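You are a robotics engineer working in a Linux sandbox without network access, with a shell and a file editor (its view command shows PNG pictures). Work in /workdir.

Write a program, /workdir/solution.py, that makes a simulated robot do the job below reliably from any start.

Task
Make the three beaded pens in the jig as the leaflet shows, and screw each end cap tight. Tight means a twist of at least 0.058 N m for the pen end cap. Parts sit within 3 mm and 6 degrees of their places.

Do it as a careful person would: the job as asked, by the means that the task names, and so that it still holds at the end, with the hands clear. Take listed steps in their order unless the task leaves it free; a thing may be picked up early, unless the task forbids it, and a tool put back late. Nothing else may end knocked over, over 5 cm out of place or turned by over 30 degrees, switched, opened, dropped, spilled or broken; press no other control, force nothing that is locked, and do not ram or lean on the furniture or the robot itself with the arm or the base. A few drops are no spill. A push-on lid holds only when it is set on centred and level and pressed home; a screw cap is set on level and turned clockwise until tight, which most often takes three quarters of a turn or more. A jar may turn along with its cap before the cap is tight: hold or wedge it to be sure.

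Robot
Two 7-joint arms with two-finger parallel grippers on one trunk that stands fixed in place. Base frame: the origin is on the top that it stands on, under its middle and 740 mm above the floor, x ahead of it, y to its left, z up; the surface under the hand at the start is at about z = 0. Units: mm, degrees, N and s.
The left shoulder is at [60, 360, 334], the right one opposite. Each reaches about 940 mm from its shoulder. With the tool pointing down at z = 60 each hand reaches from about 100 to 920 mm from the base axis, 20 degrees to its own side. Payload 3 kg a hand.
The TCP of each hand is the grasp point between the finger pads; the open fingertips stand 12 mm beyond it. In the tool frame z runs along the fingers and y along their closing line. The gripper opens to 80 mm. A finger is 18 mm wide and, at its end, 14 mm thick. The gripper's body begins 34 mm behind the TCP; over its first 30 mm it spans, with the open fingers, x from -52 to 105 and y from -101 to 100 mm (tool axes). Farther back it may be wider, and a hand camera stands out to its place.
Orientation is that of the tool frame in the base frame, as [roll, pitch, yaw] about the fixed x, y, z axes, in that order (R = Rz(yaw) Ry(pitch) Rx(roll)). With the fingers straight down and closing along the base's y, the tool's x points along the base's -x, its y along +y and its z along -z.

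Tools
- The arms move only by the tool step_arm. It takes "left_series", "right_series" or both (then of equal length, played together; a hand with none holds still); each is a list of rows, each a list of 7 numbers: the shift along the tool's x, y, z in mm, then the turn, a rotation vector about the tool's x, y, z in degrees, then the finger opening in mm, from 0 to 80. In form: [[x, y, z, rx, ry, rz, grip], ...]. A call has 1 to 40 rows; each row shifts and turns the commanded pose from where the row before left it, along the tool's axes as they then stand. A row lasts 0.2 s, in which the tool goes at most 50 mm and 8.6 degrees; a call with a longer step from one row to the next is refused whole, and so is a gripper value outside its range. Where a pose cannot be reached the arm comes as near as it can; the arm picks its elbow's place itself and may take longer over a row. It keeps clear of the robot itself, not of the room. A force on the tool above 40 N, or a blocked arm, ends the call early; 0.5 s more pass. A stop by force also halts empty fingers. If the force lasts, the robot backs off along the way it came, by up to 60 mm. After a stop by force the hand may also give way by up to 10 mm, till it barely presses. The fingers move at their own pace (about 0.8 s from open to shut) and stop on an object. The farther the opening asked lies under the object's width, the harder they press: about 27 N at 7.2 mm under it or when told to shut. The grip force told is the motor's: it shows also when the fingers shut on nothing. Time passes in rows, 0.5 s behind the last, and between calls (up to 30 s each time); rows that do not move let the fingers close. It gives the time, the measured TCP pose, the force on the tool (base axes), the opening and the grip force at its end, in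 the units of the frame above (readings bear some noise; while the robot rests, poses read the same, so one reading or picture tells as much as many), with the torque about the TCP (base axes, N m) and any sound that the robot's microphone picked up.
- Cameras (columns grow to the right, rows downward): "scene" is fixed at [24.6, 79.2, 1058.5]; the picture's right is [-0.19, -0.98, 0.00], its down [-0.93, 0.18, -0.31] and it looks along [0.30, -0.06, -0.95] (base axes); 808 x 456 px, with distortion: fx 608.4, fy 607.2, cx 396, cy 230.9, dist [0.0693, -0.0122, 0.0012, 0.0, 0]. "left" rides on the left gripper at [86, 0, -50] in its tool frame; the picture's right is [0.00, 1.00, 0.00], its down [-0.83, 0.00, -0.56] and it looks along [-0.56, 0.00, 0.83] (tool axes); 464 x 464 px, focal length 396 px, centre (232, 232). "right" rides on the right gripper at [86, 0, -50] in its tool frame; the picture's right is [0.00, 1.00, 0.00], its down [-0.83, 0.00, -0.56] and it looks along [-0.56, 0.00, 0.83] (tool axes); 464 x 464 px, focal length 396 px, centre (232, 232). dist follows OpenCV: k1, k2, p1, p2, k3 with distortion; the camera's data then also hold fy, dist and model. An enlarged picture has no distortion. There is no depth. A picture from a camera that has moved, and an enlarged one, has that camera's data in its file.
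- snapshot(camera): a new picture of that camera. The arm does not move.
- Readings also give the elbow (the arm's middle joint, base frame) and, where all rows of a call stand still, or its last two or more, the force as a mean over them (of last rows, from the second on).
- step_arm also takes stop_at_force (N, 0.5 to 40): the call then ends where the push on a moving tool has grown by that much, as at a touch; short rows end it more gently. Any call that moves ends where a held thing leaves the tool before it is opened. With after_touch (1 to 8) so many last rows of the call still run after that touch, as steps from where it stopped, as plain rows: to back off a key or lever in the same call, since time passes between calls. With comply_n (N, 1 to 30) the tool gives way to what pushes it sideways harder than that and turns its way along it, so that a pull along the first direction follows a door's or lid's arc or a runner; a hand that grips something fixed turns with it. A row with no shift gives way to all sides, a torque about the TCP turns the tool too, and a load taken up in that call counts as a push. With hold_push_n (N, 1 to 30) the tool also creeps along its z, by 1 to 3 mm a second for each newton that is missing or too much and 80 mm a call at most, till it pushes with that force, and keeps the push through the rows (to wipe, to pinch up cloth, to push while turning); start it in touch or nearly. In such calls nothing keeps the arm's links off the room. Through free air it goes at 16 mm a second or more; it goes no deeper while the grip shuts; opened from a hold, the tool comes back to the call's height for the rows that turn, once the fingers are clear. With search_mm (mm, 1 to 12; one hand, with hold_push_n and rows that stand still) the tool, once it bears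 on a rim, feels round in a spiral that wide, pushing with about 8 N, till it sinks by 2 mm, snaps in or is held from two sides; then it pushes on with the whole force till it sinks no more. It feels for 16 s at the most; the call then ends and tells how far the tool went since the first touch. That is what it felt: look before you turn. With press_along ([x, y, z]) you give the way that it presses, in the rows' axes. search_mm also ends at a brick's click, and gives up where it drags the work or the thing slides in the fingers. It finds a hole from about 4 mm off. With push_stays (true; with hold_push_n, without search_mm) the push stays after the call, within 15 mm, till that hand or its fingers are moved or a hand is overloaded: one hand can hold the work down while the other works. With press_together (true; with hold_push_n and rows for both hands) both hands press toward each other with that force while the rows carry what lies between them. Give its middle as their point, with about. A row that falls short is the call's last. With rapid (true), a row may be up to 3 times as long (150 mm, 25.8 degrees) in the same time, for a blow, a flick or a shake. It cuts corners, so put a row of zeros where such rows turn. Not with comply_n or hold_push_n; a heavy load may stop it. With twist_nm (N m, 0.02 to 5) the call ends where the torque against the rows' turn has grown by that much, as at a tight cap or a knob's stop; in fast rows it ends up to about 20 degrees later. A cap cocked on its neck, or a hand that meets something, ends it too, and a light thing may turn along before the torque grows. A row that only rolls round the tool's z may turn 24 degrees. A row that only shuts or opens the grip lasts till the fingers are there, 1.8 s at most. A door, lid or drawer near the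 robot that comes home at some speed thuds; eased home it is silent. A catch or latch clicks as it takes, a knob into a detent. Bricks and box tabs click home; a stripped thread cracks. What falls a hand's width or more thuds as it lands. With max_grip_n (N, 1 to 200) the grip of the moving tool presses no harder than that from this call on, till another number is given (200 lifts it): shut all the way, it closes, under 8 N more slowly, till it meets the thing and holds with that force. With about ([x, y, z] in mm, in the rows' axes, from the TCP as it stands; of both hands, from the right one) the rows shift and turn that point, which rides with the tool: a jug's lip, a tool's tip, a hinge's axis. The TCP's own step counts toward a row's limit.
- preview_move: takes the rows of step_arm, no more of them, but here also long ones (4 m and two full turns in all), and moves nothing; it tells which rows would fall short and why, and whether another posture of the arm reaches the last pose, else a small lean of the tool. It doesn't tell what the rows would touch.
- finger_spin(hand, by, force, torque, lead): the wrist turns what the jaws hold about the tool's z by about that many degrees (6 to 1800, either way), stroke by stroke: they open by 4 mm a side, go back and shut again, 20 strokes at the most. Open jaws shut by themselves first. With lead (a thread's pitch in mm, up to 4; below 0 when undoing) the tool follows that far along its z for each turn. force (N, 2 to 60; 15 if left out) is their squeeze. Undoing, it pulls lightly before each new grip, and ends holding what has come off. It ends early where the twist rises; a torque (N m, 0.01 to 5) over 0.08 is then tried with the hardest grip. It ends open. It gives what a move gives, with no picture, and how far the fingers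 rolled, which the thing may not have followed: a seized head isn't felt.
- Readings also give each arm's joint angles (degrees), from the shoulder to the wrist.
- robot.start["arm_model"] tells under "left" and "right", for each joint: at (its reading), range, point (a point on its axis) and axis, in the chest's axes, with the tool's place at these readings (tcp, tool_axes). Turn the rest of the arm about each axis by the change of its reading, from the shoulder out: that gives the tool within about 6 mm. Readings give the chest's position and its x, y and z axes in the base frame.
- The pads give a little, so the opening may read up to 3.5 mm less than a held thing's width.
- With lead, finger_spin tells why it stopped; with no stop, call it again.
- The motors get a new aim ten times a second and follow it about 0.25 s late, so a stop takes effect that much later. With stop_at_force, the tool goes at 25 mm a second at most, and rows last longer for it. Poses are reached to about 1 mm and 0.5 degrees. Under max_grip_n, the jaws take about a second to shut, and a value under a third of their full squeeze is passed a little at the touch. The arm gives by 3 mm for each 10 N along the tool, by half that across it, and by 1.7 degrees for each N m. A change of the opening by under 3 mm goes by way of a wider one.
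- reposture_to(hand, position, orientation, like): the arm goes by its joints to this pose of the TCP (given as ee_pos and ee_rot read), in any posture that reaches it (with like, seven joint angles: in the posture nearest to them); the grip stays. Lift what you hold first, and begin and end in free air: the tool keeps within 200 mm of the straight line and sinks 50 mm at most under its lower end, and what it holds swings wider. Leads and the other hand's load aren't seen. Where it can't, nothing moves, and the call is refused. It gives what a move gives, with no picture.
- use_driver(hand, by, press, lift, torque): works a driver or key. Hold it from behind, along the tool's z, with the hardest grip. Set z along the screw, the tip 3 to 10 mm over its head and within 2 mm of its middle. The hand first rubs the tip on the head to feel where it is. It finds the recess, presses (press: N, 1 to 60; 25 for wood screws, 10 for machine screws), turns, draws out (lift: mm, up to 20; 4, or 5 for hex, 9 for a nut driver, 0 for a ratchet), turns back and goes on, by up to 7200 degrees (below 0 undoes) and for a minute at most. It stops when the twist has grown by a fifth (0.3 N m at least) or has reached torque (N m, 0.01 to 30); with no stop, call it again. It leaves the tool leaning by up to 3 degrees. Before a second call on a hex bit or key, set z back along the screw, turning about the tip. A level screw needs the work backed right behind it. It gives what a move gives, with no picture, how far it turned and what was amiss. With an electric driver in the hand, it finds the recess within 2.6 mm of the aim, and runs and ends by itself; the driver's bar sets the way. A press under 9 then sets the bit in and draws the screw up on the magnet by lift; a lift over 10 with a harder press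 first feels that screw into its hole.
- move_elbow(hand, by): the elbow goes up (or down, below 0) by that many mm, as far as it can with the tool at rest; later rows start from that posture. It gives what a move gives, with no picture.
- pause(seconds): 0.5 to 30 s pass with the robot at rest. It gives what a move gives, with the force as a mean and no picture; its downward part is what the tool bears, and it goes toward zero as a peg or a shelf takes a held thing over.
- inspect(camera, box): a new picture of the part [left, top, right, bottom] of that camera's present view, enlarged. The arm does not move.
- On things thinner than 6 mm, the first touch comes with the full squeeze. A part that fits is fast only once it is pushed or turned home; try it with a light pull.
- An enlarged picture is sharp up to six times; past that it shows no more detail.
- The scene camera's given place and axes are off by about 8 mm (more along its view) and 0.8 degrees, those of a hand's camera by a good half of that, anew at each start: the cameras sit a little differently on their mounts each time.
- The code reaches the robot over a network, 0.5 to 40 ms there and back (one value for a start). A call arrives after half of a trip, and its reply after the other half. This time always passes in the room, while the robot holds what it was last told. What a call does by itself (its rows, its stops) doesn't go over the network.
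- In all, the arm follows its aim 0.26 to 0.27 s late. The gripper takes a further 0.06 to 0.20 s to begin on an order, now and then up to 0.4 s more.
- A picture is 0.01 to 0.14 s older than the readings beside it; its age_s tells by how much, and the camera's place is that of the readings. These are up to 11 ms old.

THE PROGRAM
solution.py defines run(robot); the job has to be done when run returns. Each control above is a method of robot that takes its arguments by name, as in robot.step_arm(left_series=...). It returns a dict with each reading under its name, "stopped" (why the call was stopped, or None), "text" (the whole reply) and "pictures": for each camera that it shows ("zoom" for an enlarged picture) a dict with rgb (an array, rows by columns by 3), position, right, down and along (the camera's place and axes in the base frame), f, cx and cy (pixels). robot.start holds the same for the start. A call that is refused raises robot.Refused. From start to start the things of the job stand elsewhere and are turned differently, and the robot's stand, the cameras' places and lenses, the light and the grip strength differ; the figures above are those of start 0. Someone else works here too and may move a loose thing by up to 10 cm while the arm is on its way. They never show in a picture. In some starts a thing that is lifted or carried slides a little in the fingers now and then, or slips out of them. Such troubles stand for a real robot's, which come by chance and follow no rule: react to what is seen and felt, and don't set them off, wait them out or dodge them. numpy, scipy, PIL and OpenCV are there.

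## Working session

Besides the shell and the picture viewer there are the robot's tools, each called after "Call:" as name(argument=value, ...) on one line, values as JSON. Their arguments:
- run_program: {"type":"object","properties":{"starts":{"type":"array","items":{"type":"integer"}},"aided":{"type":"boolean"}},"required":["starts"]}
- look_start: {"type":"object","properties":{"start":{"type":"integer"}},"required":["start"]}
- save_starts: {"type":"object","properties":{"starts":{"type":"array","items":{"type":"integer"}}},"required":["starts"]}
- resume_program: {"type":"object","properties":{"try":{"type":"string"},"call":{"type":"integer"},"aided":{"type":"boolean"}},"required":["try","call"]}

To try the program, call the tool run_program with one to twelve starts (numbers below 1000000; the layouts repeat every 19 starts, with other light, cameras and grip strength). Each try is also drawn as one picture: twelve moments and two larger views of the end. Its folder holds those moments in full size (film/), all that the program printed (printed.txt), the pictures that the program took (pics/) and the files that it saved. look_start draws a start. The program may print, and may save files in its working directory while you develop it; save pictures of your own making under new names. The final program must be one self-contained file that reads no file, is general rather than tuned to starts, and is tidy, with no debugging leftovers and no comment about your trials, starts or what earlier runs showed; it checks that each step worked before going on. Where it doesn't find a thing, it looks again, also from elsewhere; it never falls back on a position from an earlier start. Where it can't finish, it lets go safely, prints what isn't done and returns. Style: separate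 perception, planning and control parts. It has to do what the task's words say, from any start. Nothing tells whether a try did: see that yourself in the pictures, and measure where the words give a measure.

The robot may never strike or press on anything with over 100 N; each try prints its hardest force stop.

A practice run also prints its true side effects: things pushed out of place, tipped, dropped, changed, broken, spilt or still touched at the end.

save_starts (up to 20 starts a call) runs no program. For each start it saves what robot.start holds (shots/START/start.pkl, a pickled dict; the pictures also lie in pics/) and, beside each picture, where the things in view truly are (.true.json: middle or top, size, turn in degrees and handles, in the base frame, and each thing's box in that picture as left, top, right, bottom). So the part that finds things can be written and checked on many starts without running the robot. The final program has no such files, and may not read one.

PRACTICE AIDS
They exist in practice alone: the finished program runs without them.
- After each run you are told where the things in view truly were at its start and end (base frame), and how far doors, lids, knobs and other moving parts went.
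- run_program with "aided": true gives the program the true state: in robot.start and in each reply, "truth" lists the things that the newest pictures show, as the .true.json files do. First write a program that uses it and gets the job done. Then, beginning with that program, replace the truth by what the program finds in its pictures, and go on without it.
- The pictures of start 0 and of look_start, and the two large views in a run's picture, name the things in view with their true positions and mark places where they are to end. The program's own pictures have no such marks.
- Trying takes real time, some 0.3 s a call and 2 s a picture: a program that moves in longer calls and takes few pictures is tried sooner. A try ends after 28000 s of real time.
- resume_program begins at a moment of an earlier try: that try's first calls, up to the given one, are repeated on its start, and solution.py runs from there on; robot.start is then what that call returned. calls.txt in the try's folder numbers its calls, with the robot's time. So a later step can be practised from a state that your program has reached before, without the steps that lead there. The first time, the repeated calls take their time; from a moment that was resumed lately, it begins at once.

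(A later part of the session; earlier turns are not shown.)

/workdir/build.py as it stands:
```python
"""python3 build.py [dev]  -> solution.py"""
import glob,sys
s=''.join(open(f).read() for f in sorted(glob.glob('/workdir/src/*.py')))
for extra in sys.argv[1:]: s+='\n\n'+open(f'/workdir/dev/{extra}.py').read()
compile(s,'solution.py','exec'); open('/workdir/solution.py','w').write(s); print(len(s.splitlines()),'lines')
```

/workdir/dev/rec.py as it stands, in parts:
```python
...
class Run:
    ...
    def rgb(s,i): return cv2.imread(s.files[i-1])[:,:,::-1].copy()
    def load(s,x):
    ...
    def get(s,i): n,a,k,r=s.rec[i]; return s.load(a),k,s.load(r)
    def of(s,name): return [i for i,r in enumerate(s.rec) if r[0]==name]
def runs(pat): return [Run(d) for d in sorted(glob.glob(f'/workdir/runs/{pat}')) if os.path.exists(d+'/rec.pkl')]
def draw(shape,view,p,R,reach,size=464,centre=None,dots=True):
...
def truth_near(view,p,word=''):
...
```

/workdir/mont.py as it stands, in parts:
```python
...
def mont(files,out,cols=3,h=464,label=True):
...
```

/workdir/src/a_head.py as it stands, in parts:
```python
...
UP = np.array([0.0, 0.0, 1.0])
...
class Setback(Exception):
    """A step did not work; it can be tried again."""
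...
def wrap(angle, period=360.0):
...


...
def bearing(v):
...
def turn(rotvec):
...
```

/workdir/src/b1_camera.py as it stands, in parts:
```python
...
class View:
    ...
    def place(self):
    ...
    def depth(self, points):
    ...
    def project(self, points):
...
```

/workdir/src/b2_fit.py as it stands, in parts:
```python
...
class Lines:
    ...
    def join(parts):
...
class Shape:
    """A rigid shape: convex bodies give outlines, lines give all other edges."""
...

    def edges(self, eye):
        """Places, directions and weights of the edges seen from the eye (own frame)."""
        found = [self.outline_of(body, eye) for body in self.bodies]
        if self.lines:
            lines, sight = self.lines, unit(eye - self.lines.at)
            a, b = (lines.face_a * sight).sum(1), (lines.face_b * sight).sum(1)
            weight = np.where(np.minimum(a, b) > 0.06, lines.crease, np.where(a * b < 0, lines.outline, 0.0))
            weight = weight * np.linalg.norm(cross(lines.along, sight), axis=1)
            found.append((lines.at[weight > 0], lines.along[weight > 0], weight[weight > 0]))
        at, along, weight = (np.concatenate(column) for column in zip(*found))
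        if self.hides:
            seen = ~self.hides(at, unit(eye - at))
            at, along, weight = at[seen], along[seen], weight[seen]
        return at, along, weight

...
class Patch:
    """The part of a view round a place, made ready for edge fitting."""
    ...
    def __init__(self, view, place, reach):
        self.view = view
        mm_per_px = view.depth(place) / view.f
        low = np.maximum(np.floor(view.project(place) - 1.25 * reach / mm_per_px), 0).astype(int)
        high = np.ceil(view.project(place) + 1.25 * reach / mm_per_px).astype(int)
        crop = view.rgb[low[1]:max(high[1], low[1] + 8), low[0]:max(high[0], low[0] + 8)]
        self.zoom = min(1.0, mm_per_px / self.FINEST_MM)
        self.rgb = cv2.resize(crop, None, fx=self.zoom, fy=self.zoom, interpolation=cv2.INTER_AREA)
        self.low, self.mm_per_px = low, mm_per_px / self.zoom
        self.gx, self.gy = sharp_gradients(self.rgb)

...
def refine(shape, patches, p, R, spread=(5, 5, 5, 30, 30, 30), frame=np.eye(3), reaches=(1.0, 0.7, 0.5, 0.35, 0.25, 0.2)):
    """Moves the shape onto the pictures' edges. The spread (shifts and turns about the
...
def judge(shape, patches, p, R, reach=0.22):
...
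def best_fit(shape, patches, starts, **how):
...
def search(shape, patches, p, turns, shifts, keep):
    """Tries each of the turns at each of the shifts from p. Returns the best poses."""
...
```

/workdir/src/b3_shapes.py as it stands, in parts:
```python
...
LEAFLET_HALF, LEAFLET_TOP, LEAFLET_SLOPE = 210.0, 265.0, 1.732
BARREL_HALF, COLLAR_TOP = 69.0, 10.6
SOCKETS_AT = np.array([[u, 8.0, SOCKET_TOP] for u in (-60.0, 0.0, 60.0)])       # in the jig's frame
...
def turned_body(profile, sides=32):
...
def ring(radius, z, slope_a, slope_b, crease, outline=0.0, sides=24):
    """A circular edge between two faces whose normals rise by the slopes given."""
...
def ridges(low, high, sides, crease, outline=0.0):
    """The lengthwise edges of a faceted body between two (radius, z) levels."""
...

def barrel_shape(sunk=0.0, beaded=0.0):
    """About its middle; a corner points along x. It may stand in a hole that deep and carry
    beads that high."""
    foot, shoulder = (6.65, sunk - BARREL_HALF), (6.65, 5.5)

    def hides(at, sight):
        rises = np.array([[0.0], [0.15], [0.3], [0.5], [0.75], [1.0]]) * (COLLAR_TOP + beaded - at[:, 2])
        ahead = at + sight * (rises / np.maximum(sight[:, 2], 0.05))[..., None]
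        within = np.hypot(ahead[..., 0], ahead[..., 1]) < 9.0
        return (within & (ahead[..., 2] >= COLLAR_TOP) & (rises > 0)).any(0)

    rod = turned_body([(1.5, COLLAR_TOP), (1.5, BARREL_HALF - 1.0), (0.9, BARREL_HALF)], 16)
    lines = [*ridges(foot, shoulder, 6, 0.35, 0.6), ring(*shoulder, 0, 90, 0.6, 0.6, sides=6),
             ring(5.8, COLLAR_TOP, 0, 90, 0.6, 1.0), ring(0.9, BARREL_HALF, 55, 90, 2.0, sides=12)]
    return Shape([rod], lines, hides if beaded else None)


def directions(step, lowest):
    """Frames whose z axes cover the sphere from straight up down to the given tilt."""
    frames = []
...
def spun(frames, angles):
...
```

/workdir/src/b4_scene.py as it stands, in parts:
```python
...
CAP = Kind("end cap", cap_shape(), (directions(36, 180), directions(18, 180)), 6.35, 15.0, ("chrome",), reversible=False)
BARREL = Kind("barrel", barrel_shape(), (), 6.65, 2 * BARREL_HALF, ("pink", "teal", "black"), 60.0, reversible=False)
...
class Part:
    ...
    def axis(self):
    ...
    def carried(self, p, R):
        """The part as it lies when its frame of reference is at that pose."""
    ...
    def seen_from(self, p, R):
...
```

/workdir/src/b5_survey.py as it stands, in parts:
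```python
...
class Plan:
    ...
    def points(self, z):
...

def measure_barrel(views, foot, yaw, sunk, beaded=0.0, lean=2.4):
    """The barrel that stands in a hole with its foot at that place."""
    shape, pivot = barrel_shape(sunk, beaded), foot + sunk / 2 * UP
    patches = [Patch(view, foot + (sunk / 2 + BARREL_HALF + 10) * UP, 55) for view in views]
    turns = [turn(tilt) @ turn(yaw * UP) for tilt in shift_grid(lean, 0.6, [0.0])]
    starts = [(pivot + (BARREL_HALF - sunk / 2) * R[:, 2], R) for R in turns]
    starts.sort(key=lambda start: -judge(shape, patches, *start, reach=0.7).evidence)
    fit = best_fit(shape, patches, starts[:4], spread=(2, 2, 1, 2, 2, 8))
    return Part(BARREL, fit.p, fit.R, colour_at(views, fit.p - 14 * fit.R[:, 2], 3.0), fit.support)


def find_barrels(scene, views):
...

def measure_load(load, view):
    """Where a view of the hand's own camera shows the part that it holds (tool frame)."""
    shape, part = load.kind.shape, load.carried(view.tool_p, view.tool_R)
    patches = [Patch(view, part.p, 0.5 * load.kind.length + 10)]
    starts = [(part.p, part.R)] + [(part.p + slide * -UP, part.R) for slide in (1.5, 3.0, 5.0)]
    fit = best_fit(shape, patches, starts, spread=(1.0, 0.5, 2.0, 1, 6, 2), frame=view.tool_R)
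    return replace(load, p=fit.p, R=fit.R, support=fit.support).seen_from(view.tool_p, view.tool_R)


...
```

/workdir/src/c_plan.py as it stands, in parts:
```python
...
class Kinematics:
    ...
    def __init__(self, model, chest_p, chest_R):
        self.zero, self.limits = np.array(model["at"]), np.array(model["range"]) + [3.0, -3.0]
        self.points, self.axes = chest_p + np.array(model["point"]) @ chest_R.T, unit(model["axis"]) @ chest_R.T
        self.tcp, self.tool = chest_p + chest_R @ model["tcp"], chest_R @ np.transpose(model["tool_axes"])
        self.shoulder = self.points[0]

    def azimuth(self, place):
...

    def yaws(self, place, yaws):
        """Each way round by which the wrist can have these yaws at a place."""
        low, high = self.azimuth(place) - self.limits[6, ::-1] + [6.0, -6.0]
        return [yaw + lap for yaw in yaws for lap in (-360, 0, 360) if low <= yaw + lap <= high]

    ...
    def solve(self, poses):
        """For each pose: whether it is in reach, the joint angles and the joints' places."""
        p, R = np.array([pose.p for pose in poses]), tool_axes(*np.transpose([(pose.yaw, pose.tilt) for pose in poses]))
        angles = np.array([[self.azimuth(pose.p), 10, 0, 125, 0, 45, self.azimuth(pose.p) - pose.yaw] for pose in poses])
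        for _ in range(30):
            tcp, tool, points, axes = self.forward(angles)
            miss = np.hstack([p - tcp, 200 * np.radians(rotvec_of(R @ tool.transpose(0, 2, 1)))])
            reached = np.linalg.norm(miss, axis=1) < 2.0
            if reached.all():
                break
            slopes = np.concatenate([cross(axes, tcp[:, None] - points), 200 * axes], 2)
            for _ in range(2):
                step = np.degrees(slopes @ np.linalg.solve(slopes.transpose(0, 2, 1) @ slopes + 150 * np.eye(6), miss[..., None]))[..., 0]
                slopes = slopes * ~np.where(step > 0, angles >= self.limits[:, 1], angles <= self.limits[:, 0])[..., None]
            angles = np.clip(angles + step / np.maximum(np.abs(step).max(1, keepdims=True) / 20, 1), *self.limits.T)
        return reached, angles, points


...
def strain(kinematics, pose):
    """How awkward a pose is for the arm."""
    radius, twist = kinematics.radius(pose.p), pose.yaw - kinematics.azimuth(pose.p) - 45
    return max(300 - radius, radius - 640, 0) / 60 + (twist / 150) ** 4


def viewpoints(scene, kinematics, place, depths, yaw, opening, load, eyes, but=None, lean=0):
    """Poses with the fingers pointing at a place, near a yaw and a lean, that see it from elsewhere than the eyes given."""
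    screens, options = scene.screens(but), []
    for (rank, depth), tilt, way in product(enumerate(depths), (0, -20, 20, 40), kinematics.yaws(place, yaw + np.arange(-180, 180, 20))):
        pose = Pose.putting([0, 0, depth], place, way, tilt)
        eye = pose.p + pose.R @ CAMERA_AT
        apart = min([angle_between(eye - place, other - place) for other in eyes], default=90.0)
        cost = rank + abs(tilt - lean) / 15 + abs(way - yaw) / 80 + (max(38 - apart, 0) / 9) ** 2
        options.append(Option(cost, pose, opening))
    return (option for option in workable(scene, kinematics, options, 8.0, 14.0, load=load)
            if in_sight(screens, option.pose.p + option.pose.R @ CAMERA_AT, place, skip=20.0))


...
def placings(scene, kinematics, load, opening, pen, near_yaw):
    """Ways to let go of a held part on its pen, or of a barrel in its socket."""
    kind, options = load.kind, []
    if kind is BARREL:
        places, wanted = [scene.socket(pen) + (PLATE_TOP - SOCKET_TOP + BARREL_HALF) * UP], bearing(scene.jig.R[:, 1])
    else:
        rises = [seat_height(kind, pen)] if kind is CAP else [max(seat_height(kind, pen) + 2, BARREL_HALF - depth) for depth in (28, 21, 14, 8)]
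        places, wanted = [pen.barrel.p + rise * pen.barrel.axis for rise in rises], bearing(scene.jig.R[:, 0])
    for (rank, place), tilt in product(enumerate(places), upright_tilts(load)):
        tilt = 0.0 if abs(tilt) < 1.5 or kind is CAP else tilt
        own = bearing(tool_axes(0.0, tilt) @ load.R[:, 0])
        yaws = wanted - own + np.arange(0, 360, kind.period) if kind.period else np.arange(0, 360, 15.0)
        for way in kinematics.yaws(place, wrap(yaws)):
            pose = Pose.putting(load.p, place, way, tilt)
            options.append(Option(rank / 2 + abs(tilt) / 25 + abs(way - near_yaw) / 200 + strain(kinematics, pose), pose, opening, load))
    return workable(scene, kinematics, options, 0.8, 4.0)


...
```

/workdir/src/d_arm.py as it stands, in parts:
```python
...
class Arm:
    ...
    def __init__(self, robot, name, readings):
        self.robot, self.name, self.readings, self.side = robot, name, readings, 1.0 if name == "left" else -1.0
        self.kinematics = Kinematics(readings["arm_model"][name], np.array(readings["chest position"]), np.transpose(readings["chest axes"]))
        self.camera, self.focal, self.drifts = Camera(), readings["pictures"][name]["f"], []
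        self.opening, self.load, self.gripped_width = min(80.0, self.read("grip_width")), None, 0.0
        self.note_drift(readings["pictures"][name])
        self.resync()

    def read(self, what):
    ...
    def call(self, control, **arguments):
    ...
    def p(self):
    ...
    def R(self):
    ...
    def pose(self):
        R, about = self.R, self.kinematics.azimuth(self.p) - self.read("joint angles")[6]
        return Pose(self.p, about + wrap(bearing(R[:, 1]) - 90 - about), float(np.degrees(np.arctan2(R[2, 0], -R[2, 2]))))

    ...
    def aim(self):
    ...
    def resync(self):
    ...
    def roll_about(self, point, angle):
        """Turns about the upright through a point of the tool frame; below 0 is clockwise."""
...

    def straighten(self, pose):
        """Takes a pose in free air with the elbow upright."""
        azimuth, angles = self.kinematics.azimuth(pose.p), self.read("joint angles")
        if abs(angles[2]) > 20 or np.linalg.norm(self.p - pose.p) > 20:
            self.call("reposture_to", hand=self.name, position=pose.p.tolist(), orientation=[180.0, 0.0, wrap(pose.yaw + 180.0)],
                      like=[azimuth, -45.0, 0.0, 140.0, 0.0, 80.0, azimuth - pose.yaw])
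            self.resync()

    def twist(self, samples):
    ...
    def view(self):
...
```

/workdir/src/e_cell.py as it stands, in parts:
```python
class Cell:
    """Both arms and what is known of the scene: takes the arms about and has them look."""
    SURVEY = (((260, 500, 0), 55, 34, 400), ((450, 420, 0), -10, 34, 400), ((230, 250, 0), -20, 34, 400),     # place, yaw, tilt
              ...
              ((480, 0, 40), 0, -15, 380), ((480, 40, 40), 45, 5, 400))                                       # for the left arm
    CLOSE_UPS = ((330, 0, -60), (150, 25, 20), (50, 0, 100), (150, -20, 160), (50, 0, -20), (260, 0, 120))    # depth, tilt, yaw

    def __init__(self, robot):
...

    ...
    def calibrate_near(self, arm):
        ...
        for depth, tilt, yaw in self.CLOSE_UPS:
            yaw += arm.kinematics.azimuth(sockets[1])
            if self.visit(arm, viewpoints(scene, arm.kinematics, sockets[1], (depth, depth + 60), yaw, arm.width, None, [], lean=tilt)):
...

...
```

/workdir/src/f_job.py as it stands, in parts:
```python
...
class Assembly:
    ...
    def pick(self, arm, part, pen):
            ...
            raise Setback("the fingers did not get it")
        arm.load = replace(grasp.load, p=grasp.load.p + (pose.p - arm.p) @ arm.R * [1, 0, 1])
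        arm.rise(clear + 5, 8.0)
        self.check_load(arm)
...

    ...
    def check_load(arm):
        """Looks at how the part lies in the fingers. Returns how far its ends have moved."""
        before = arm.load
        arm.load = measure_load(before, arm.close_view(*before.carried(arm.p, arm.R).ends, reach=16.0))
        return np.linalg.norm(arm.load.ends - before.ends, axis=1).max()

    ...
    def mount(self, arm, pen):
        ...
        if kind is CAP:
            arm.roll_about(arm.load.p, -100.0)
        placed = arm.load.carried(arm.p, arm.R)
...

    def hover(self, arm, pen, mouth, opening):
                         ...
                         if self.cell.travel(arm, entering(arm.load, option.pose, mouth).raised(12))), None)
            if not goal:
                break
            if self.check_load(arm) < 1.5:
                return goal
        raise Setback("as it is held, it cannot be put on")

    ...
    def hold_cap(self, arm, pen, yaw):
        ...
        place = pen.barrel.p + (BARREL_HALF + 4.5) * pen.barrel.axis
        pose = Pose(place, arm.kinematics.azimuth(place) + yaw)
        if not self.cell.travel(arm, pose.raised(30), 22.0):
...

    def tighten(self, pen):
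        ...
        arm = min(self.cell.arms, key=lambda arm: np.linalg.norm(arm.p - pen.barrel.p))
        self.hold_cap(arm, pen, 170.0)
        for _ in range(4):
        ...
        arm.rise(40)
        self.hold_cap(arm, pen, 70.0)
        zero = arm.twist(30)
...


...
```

View /workdir/tmp/a.png

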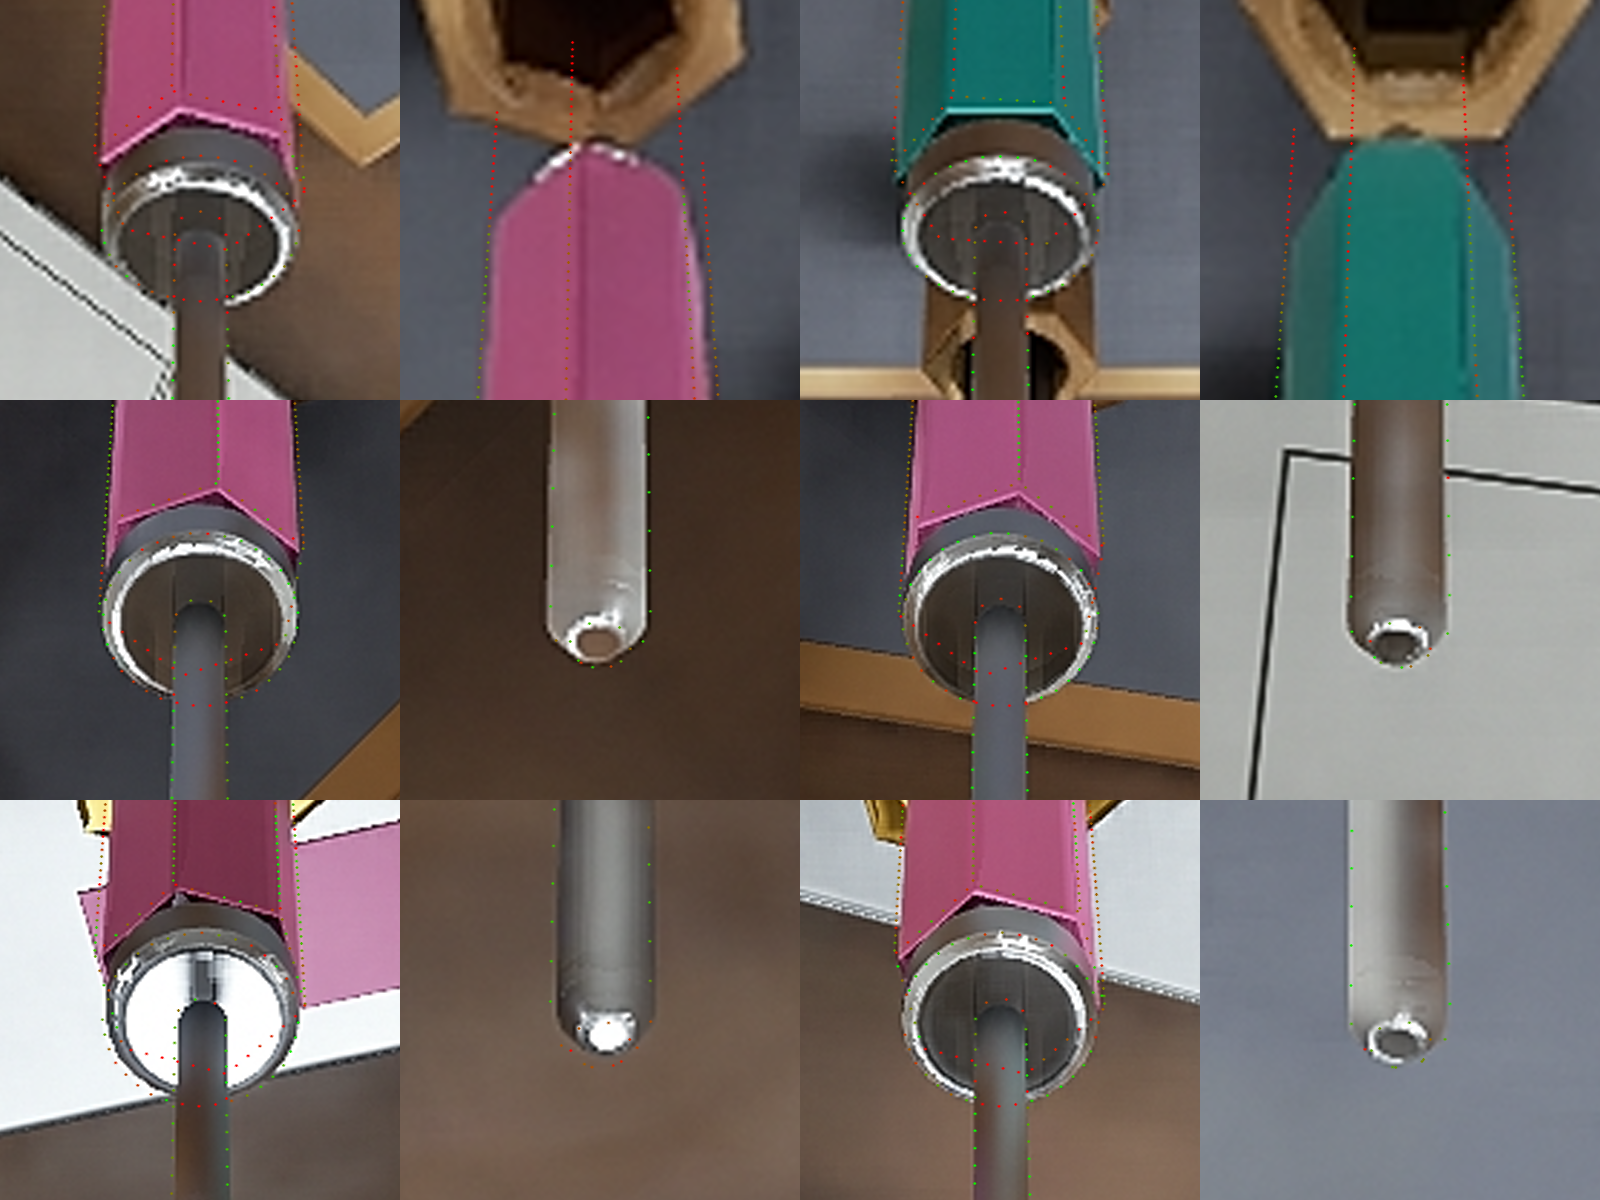

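```bash
cd /workdir && cat > dev/t1.py <<'E'
exec(open('/workdir/dev/rec.py').read())
def bs(d,sunk):
    hr,sz,cr,cz,tr,tz,rr,rz,pr,fz,nr,nz=d
    foot,shoulder=(hr,max(sunk-69,fz)),(hr,sz)
    rod=turned_body([(rr,tz+2),(rr,rz),(pr,69)],16); collar=turned_body([(cr,sz),(cr,cz),(tr,tz)])
    lines=[*ridges(foot,shoulder,6,0.5,1.0),ring(*shoulder,0,90,1.0,0.0,sides=6),ring(tr,tz,40,90,0.7,0.0),ring(pr,69,55,90,2.0,sides=12)]
    if not sunk: lines+=[ring(hr,fz,0,-30,0.0,1.5,sides=6), ring(nr,nz,-20,-60,0.,1.5)]
    return Shape([rod,collar],lines)
S=[];H=[]
for r in runs('015_*'):
    for i in r.of('measure_barrel')[3:]:
        a,k,res=r.get(i)
        if res and res.support>0.5: S.append(([Patch(v,res.p+25*UP,55) for v in a[0]],res,a[3]))
    for i in r.of('measure_load')[:6]:
        (load,v),k,res=r.get(i); q=replace(res,p=np.array([0,-0.1,49.])).carried(v.tool_p,v.tool_R); H.append(([Patch(v,q.p,80)],q,v))
print(len(S),len(H))
d=np.array([6.35,5.5,5.7,9.6,4.8,10.6,1.45,67.5,0.65,-57,4.,-62])
def poses(d): return [refine(bs(d,sunk),P,q.p,q.R,spread=(1,1,0.1,1,1,8)) for P,q,sunk in S]
def score(d,F): return np.mean([judge(bs(d,sunk),P,f.p,f.R).evidence for (P,q,sunk),f in zip(S,F)])
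for it in range(3):
    F=poses(d)
    for j in range(9):
        c=[(score(d+np.eye(12)[j]*s,F),s) for s in np.array([-.6,-.3,-.15,-.07,0,.07,.15,.3,.6])]
        d[j]+=max(c)[1]
    print(d,score(d,F),[round(f.support,2) for f in F],[round(wrap(bearing(f.R[:,0]),60),1) for f in F],[round(f.p[2],1) for f in F])
ims=[]
for (P,q,sunk),f in list(zip(S,F))[:2]:
    ims+=[draw(bs(d,sunk),p.view,f.p,f.R,h,300,f.p+z*f.R[:,2]) for p in P for z,h in((8,12),(67,6))]
for P,q,v in H[::2][:4]:
    f=refine(bs(d,0),P,q.p,q.R,spread=(0.2,0.5,2,1,3,8),frame=v.tool_R); print(f.support,(f.p-v.tool_p)@v.tool_R,f.R[:,2]@v.tool_R)
    ims+=[draw(bs(d,0),v,f.p,f.R,12,300,f.p+z*f.R[:,2]) for z in (8,-58)]
mont(ims,'tmp/a.png',4,300)
E
python3 dev/t1.py
```

```text
6 12
[  6.35   6.1    5.77   9.75   4.95  10.75   1.52  67.8    0.72 -57.     4.   -62.  ] 71.8071422220753 [np.float64(0.76), np.float64(0.67), np.float64(0.71), np.float64(0.71), np.float64(0.69), np.float64(0.69)] [-0.2, 0.7, -0.4, -0.7, 12.8, -3.7] [np.float64(77.0), np.float64(80.7), np.float64(77.1), np.float64(76.3), np.float64(80.7), np.float64(76.5)]
[  6.35   6.17   5.77   9.68   4.88  10.9    1.52  67.95   0.72 -57.     4.   -62.  ] 72.72110599150768 [np.float64(0.77), np.float64(0.7), np.float64(0.74), np.float64(0.72), np.float64(0.67), np.float64(0.7)] [-0.3, 0.2, -0.4, -0.7, 12.8, -3.2] [np.float64(76.9), np.float64(80.6), np.float64(77.0), np.float64(76.3), np.float64(80.7), np.float64(76.4)]
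[  6.35   6.17   5.77   9.68   4.88  10.9    1.52  67.95   0.72 -57.     4.   -62.  ] 72.93970736877681 [np.float64(0.78), np.float64(0.69), np.float64(0.75), np.float64(0.73), np.float64(0.67), np.float64(0.7)] [-0.2, 0.1, -0.4, -0.7, 12.7, -3.4] [np.float64(76.9), np.float64(80.6), np.float64(77.0), np.float64(76.3), np.float64(80.7), np.float64(76.4)]
0.6912123472444925 [-0.1  -0.19 47.68] [ 0.01  0.   -1.  ]
0.6641920725835907 [-0.11 -0.15 47.99] [ 0.02  0.   -1.  ]
0.6404097301318137 [ 0.07 -0.12 48.15] [-0. -0. -1.]
0.5180850558287 [ 0.1   0.12 47.95] [-0.04  0.   -1.  ]
```

View /workdir/tmp/a.png

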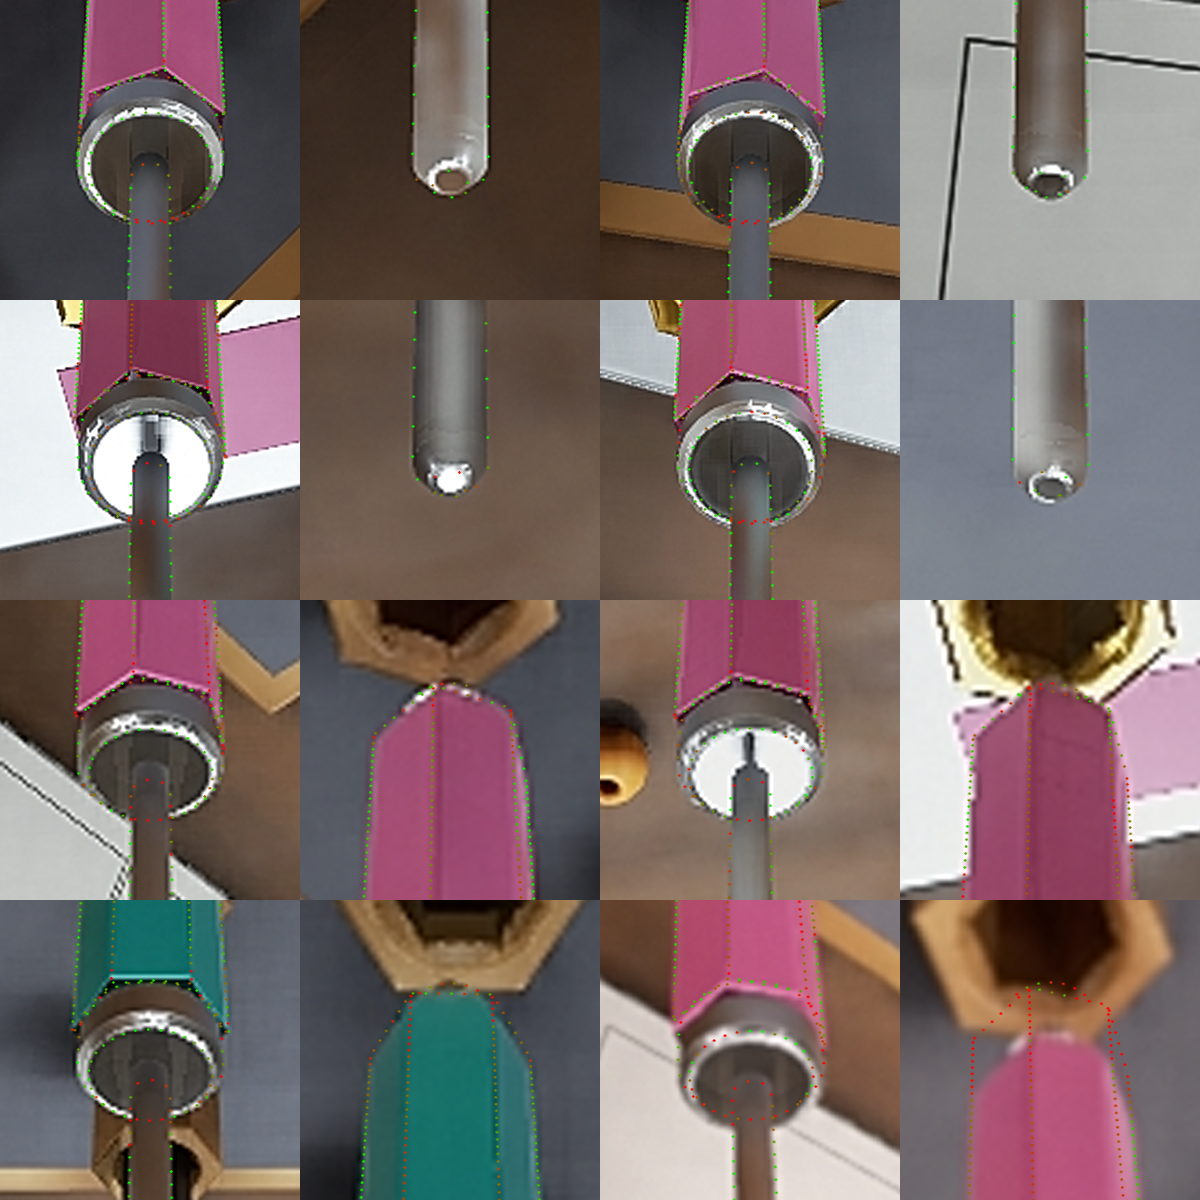

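```bash
cd /workdir && cat > dev/ed.py <<'E'
def sub(f,a,b,n=1):
    import glob
    f=glob.glob(f'/workdir/src/{f}*.py')[0]
    s=open(f).read(); assert a in s,(f,a); open(f,'w').write(s.replace(a,b) if n==0 else s.replace(a,b,n))
def redef(f,start,new):
    """replace the def/class that begins with `start` (with its indentation) by new text"""
    import glob,re
    f=glob.glob(f'/workdir/src/{f}*.py')[0]
    L=open(f).read().split('\n'); hits=[i for i,l in enumerate(L) if l.lstrip().startswith(start)]; assert len(hits)==1,(f,start,hits)
    i=hits[0]; ind=len(L[i])-len(L[i].lstrip()); j=i+1
    while j<len(L) and (not L[j].strip() or len(L[j])-len(L[j].lstrip())>ind): j+=1
    while not L[j-1].strip(): j-=1
    if not new.strip():
        while j<len(L) and not L[j].strip(): j+=1
        L[i:j]=[]
    else: L[i:j]=new.strip('\n').split('\n')
    open(f,'w').write('\n'.join(L))
E
python3 - <<'E'
exec(open('/workdir/dev/ed.py').read())
sub('b3',"BARREL_HALF, COLLAR_TOP = 69.0, 10.6","BARREL_HALF, COLLAR_TOP = 69.0, 11.0")
redef('b3','def barrel_shape','''
def barrel_shape(sunk=0.0, beaded=0.0):
    """About its middle; a corner points along x. It may stand in a hole that deep and carry
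    beads that high."""
    def hides(at, sight):
        rises = np.array([[0.0], [0.15], [0.3], [0.5], [0.75], [1.0]]) * (COLLAR_TOP + beaded - at[:, 2])
        ahead = at + sight * (rises / np.maximum(sight[:, 2], 0.05))[..., None]
        within = np.hypot(ahead[..., 0], ahead[..., 1]) < 9.0
        return (within & (ahead[..., 2] >= COLLAR_TOP) & (rises > 0)).any(0)

    foot, shoulder = (6.35, max(sunk - BARREL_HALF, -57.0)), (6.35, 6.1)
    bodies = [turned_body([(1.5, COLLAR_TOP + 2), (1.5, BARREL_HALF - 1.1), (0.7, BARREL_HALF)], 16),
              turned_body([(5.77, 6.1), (5.77, 9.7), (4.9, COLLAR_TOP)])]
    lines = [*ridges(foot, shoulder, 6, 0.5, 1.0), ring(*shoulder, 0, 90, 1.0, sides=6),
             ring(4.9, COLLAR_TOP, 40, 90, 0.7), ring(0.7, BARREL_HALF, 55, 90, 2.0, sides=12)]
    if not sunk:
        lines += [ring(*foot, 0, -30, 0.5, 1.5, sides=6), ring(4.0, -62.0, -20, -60, 0.0, 1.5)]
    return Shape(bodies, lines, hides if beaded else None)
''')
sub('b2','''    def edges(self, eye):''','''    def about(self, point):
        """The same shape with its origin at a point of it."""
        hides = self.hides and (lambda at, sight: self.hides(at + point, sight))
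        return Shape([body - point for body in self.bodies], [replace(self.lines, at=self.lines.at - point)], hides)

    def edges(self, eye):''')
sub('b2','''        mm_per_px = view.depth(place) / view.f
        low = np.maximum(np.floor(view.project(place) - 1.25 * reach / mm_per_px), 0).astype(int)
        high = np.ceil(view.project(place) + 1.25 * reach / mm_per_px).astype(int)
        crop = view.rgb[low[1]:max(high[1], low[1] + 8), low[0]:max(high[0], low[0] + 8)]
''','''        mm_per_px, size = max(view.depth(place), 50.0) / view.f, np.array(view.rgb.shape[1::-1])
        low = np.clip(np.floor(view.project(place) - 1.25 * reach / mm_per_px), 0, size - 24).astype(int)
        high = np.clip(np.ceil(view.project(place) + 1.25 * reach / mm_per_px), low + 24, size).astype(int)
        crop = view.rgb[low[1]:high[1], low[0]:high[0]]
''')
sub('b5','''    fit = best_fit(shape, patches, starts[:4], spread=(2, 2, 1, 2, 2, 8))
''','''    fit = best_fit(shape, patches, starts[:4], spread=(2, 2, 1, 2, 2, 8))
    starts = sorted(((fit.p, R) for R in spun([fit.R], range(-28, 30, 4))), key=lambda start: -judge(shape, patches, *start, reach=0.3).evidence)
    fit = best_fit(shape, patches, starts[:3], spread=(1, 1, 1, 1, 1, 4), reaches=(0.35, 0.25, 0.2, 0.2))
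''')
redef('b5','def measure_load','''
def measure_load(gripped, view):
    """Where a view of the hand's own camera shows the part that it holds (tool frame). From
    where it was gripped, the part can slide down between the pads and swing about them."""
    kind, part = gripped.kind, gripped.carried(view.tool_p, view.tool_R)
    spare = max(kind.length / 2 - kind.radius, 0.0)
    pivot = np.clip(-gripped.p @ gripped.axis, -spare, spare) * UP
    shape, patches = kind.shape.about(pivot), [Patch(view, part.p, 0.5 * kind.length + 14)]
    swings = np.arange(-6.0, 6.1, 0.6) if kind is BARREL else np.arange(-24.0, 25.0, 6.0)
    starts = search(shape, patches, part.p + part.R @ pivot, [turn(swing * view.tool_R[:, 1]) @ part.R for swing in swings],
                    np.outer(np.arange(-2.0, 12.0, 0.5), -UP), 3)
    fits = [refine(shape, patches, p, R, spread=(0.05, 0.5, 2.0, 1, 4, 3), frame=view.tool_R) for p, R in [(part.p + part.R @ pivot, part.R), *starts]]
    fit = max(fits, key=lambda fit: fit.evidence + 2.0 * (fit is fits[0]))
    return replace(gripped, p=fit.p - fit.R @ pivot, R=fit.R, support=fit.support).seen_from(view.tool_p, view.tool_R)
''')
sub('c',"        self.shoulder = self.points[0]\n","        self.shoulder, self.sense = self.points[0], np.sign(self.axes[0, 2])\n")
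redef('c','def yaws(','''
    def middle_yaw(self, place):
        """The yaw at a place from which the wrist can turn equally far both ways."""
        return self.azimuth(place) - self.sense * self.limits[6].mean()

    def yaws(self, place, yaws):
        """Each way round by which the wrist can have these yaws at a place."""
        middle, half = self.middle_yaw(place), np.ptp(self.limits[6]) / 2 - 8.0
        return [yaw + lap for yaw in yaws for lap in (-360, 0, 360) if abs(yaw + lap - middle) <= half]

    def upright(self, pose):
        """Joint angles, with the elbow up, that come roughly to a pose."""
        azimuth = self.azimuth(pose.p)
        return [self.sense * azimuth, -10.0, 0.0, 130.0, 0.0, 55.0, self.sense * (azimuth - pose.yaw)]
''')
sub('c',"np.array([[self.azimuth(pose.p), 10, 0, 125, 0, 45, self.azimuth(pose.p) - pose.yaw] for pose in poses])","np.array([self.upright(pose) for pose in poses])")
sub('c',"pose.yaw - kinematics.azimuth(pose.p) - 45","pose.yaw - kinematics.middle_yaw(pose.p)")
sub('c',"(twist / 150) ** 4","(twist / 130) ** 4")
sub('c',"(max(38 - apart, 0) / 9) ** 2\n","(max(38 - apart, 0) / 9) ** 2 + strain(kinematics, pose)\n")
sub('d','self.kinematics.azimuth(self.p) - self.read("joint angles")[6]','self.kinematics.azimuth(self.p) - self.kinematics.sense * self.read("joint angles")[6]')
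redef('d','def straighten','''
    def straighten(self, pose):
        """Takes a pose in free air with the elbow up."""
        if abs(self.read("joint angles")[2]) > 20 or np.linalg.norm(self.p - pose.p) > 20:
            self.call("reposture_to", hand=self.name, position=pose.p.tolist(), orientation=[180.0, 0.0, wrap(pose.yaw + 180.0)],
                      like=self.kinematics.upright(pose))
            self.resync()
''')
sub('d',"self.opening, self.load, self.gripped_width = min(80.0, self.read(\"grip_width\")), None, 0.0","self.opening, self.gripped_width = min(80.0, self.read(\"grip_width\")), 0.0\n        self.load = self.gripped = None     # the part in the fingers, as it lies now and as it was gripped (tool frame)")
sub('e',"((330, 0, -60), (150, 25, 20), (50, 0, 100), (150, -20, 160), (50, 0, -20), (260, 0, 120))","((330, 0, -110), (150, 25, -30), (50, 0, 55), (150, -20, 115), (50, 0, -70), (260, 0, 70))")
sub('e',"yaw += arm.kinematics.azimuth(sockets[1])","yaw = arm.kinematics.middle_yaw(sockets[1]) + arm.kinematics.sense * yaw")
sub('f',"        arm.load = replace(grasp.load, p=grasp.load.p + (pose.p - arm.p) @ arm.R * [1, 0, 1])\n","        load = grasp.load.carried(pose.p, pose.R).seen_from(arm.p, arm.R)\n        arm.load = arm.gripped = replace(load, p=load.p * [1, 0, 1])\n")
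sub('f',"measure_load(before, arm.close_view","measure_load(arm.gripped, arm.close_view")
sub('f',"arm.kinematics.azimuth(place) + yaw","arm.kinematics.middle_yaw(place) + yaw")
sub('f',"pen, 170.0)","pen, 120.0)"); sub('f',"pen, 70.0)","pen, 20.0)")
sub('f','''            if not goal:
                break
            if self.check_load(arm) < 1.5:
                return goal
        raise Setback("as it is held, it cannot be put on")''','''            if not goal:
                raise Setback("as it is held, it cannot be put on")
            if self.check_load(arm) < 1.5:
                break
        return goal''')
sub('f',"arm.roll_about(arm.load.p, -100.0)","arm.roll_about(arm.load.p, max(-100.0, arm.kinematics.middle_yaw(arm.p) - 140 - arm.aim.yaw))")
sub('c',"abs(way - near_yaw) / 200 +","abs(way - near_yaw) / 200 + (kind is CAP and way < kinematics.middle_yaw(place) - 30) * 3 +")
exec(open('/workdir/dev/rec.py').read())
for r in runs('015_*'):
    for i in r.of('measure_load'):
        (load,v),k,res=r.get(i)
        if abs(load.p[0])<0.5: g=load
        t0=time.time(); q=measure_load(g,v); w=q.carried(v.tool_p,v.tool_R); print(i,'%.2f'%q.support,q.p,q.axis,w.p-truth_near(v,w.p)['centre'],'%.2f'%(time.time()-t0))
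    for i in r.of('measure_barrel'):
        a,k,res=r.get(i)
        if res and res.support>0.3: q=measure_barrel(*a,**k); print(i,'%.2f'%q.support,q.p,'%.1f'%wrap(bearing(q.R[:,0])-truth_near(a[0][0],q.p)['yaw']-90,60))
E
python3 build.py hook
```

```text
39 0.70 [-0.35 -0.19 47.99] [ 0.01  0.   -1.  ] [-0.56 -0.26  0.31] 0.22
41 0.57 [-0.46 -0.13 48.54] [ 0.01  0.   -1.  ] [-0.08 -0.48 -0.16] 0.22
42 0.65 [-0.67 -0.13 48.69] [ 0.01  0.   -1.  ] [ 0.08 -0.28  0.1 ] 0.24
43 0.60 [-0.47 -0.11 48.55] [ 0.01  0.   -1.  ] [ 0.8   0.05 -0.08] 0.26
47 0.64 [ 0.19 -0.11 48.  ] [ 0. -0. -1.] [-0.54 -0.78  0.3 ] 0.20
49 0.62 [-0.17 -0.24 48.27] [ 0.01  0.   -1.  ] [-0.78 -0.16  0.31] 0.18
50 0.66 [-0.26 -0.16 48.99] [ 0.01  0.   -1.  ] [-0.05 -0.07 -0.56] 0.18
51 0.65 [-0.28 -0.14 49.05] [ 0.01  0.   -1.  ] [-0.72 -0.17 -1.1 ] 0.19
52 0.64 [-0.3  -0.15 49.06] [ 0.01  0.   -1.  ] [-0.19  0.71 -0.23] 0.18
0 0.59 [ 380.11 -285.14   77.07] 1.6
1 0.58 [ 379.65 -225.36   78.36] -1.2
2 0.56 [ 380.25 -165.26   76.59] 0.9
37 0.78 [ 379.88 -225.24   77.02] -0.4
44 0.70 [342.77  70.    80.95] -0.5
45 0.75 [ 379.84 -285.12   77.16] -0.4
41 0.59 [-0.86  0.16 47.05] [ 0.01 -0.   -1.  ] [ 0.57  0.64 -0.15] 0.18
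43 0.58 [-1.1   0.14 48.29] [ 0.01 -0.   -1.  ] [ 0.79  0.51 -1.33] 0.24
44 0.58 [-0.84  0.13 48.04] [ 0.01 -0.   -1.  ] [ 0.52  0.18 -0.55] 0.18
45 0.58 [-0.87  0.18 48.06] [ 0.01 -0.   -1.  ] [ 0.86  0.01 -0.41] 0.16
46 0.58 [-0.88  0.21 48.04] [ 0.01 -0.   -1.  ] [ 0.16 -0.12 -0.63] 0.18
50 0.60 [-0.47  0.11 46.6 ] [ 0.  0. -1.] [ 0.18  0.41 -0.04] 0.18
52 0.59 [-0.81  0.17 47.18] [ 0.01 -0.   -1.  ] [0.41 0.48 0.01] 0.19
53 0.53 [-0.72  0.15 47.96] [ 0.01 -0.   -1.  ] [ 0.2  -0.19 -1.18] 0.18
54 0.56 [-0.59  0.15 47.83] [ 0.01 -0.   -1.  ] [ 0.58  0.41 -0.59] 0.19
55 0.57 [-0.74  0.16 48.  ] [ 0.01  0.   -1.  ] [ 0.24  0.57 -1.53] 0.24
0 0.58 [ 380.12 -335.21   77.4 ] 1.8
1 0.56 [ 380.17 -274.83   77.52] 0.7
2 0.56 [ 380.04 -214.81   77.6 ] -1.4
39 0.73 [ 380.65 -275.01   76.51] -0.8
47 0.68 [ 244.32 -103.85   80.58] -2.9
48 0.71 [ 380.35 -334.63   76.53] -3.4
2075 lines
```

```bash
cd /workdir && python3 - <<'E'
exec(open('/workdir/dev/ed.py').read())
sub('b3',"-57.0)), (6.35, 6.1)","-55.0)), (6.35, 6.1)"); sub('b3',"ring(4.0, -62.0,","ring(4.0, -60.0,")
exec(open('/workdir/dev/rec.py').read())
for r in runs('015_*'):
    for i in r.of('measure_load'):
        (load,v),k,res=r.get(i)
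        if abs(load.p[0])<0.5: g=load
        q=measure_load(g,v); print(i,'%.2f'%q.support,q.p,100*q.axis[:2],end=' | ')
E
python3 build.py hook; grep -v measure_socket runs/015_start2/log.txt | cut -c1-220 | sed -n 6,22p
```

```text
39 0.69 [ 0.16 -0.19 47.54] [-0.34  0.19] | 41 0.57 [-0.18 -0.13 48.3 ] [0.35 0.08] | 42 0.64 [-0.14 -0.13 48.21] [0.28 0.12] | 43 0.59 [ 0.06 -0.12 48.09] [-0.13  0.14] | 47 0.65 [ 0.6  -0.1  47.66] [-0.85 -0.12] | 49 0.63 [ 0.3  -0.26 48.31] [-0.24  0.01] | 50 0.66 [ 0.27 -0.15 48.55] [-0.17  0.03] | 51 0.65 [ 0.2  -0.14 48.61] [-0.05  0.05] | 52 0.64 [ 0.23 -0.13 48.6 ] [-0.09  0.08] | 41 0.61 [-0.28  0.11 46.62] [-0.35 -0.24] | 43 0.57 [-0.61  0.11 47.9 ] [ 0.32 -0.18] | 44 0.59 [-0.53  0.11 47.78] [ 0.16 -0.1 ] | 45 0.57 [-0.33  0.16 47.55] [-0.26 -0.05] | 46 0.58 [-0.35  0.16 47.62] [-0.22 -0.12] | 50 0.60 [ 0.05  0.08 46.14] [-0.69  0.15] | 52 0.57 [-0.37  0.16 46.83] [ 0.18 -0.  ] | 53 0.52 [-0.13  0.14 47.43] [-0.32 -0.09] | 54 0.55 [-0.07  0.12 47.37] [-0.46 -0.07] | 55 0.55 [-0.2   0.14 47.5 ] [-0.19  0.1 ] | 2075 lines
  77    83  survey -> jig  [239.3 -43.9  -0. ] lean 0.0 yaw 103.1 sup 0.68 leaflet  [461.8 -27.6   0. ] lean 0.0 yaw 2.0 sup 0.59 [[-7.71, 1.2, -6.6, -0.21, -0.15, 0.12, -0.44, -0.27, -0.37], [-4.08, 5.15, 2.16, 0.09, 0.
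 101   147   #22 calibrate_near 0.1s 18 res 0.07 err [-4.03, 5.32, 2.21, 0.15, 0.42, -0.4] off [0.48, 0.35, 0.54]
 113   174   NOWAY left [231.4 -45.7  98. ] yaw 93 tilt 0 -> [251.5 -93.  189. ] yaw 113 tilt -20 [-31 -44 106 143  67  47 115]
 113   174   NOWAY left [231.4 -45.7  98. ] yaw 93 tilt 0 -> [266.4 -83.3 189. ] yaw 133 tilt -20 [-31 -44 106 143  67  47 115]
 113   174   NOWAY left [231.4 -45.7  98. ] yaw 93 tilt 0 -> [ 235.1 -117.5  245.3] yaw 93 tilt -20 [-31 -44 106 143  67  47 115]
 113   174   NOWAY left [231.4 -45.7  98. ] yaw 93 tilt 0 -> [ 259.5 -111.9  245.3] yaw 113 tilt -20 [-31 -44 106 143  67  47 115]
 123   192   #38 calibrate_near 0.1s 15 res 0.09 err [-7.89, 1.68, -7.11, -0.18, -0.08, 0.23] off [-0.28, -0.26, -1.06]
 123   192 fit ======== pink barrel -> pink  real 219 cpu 46
 128   207   #39 measure_barrel 0.9s 2v barrel [ 380.7 -275.    76.3] lean 0.1 yaw 2.2 sup 0.67 tip [ 380.7 -275.   145.3] <pink barrel err [ 0.7 -0.  -0.7] yaw -90 tilt 0>
 135   215   #40 measure_again 0.1s sup 0.53 moved [ 0.1  0.4 -0. ] tip [-0.1  0.3 -0. ] <pink barrel err [ 0.7  0.4 -0.8] yaw -90 tilt 0>
 144   227   #41 measure_load 0.1s sup 0.53 at [-2.   0.2 49.3] axis [  -2    0 -100] moved [-1.6  0.2  1.3] <pink barrel err [ 1.4  1.4 -2.4] yaw -91 tilt 0>
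 144   227  pick -> right [ 380.7 -275.   125.3] yaw 39 tilt 0 cost 0.0 direct True width 2.3 of 3.0 F 22.7 q [ -2 -22  20 168  13  34 -33]
 149   235   #43 measure_load 0.1s sup 0.55 at [-4.5  0.3 51.8] axis [   4    0 -100] moved [-2.5  0.1  2.4] <pink barrel err [-2.6  0.4 -4.8] yaw 48 tilt 0>
 151   238   #44 measure_load 0.1s sup 0.57 at [-5.8  0.4 53.3] axis [   3   -1 -100] moved [-1.3  0.1  1.6] <pink barrel err [-4.2  0.5 -6. ] yaw 42 tilt 2>
 153   240   #45 measure_load 0.1s sup 0.57 at [-6.1  0.5 53.9] axis [   1    0 -100] moved [-0.4  0.1  0.5] <pink barrel err [-4.2  0.4 -6.3] yaw 41 tilt 2>
 155   241   #46 measure_load 0.1s sup 0.56 at [-6.4  0.5 54.3] axis [   1    0 -100] moved [-0.3 -0.   0.4] <pink barrel err [-5.4  0.5 -6.9] yaw 40 tilt 0>
 155   241 enter goal [ 251.2 -104.7  134.9] yaw 171 tilt 0 mouth [ 245.1 -104.1   48.2]
```

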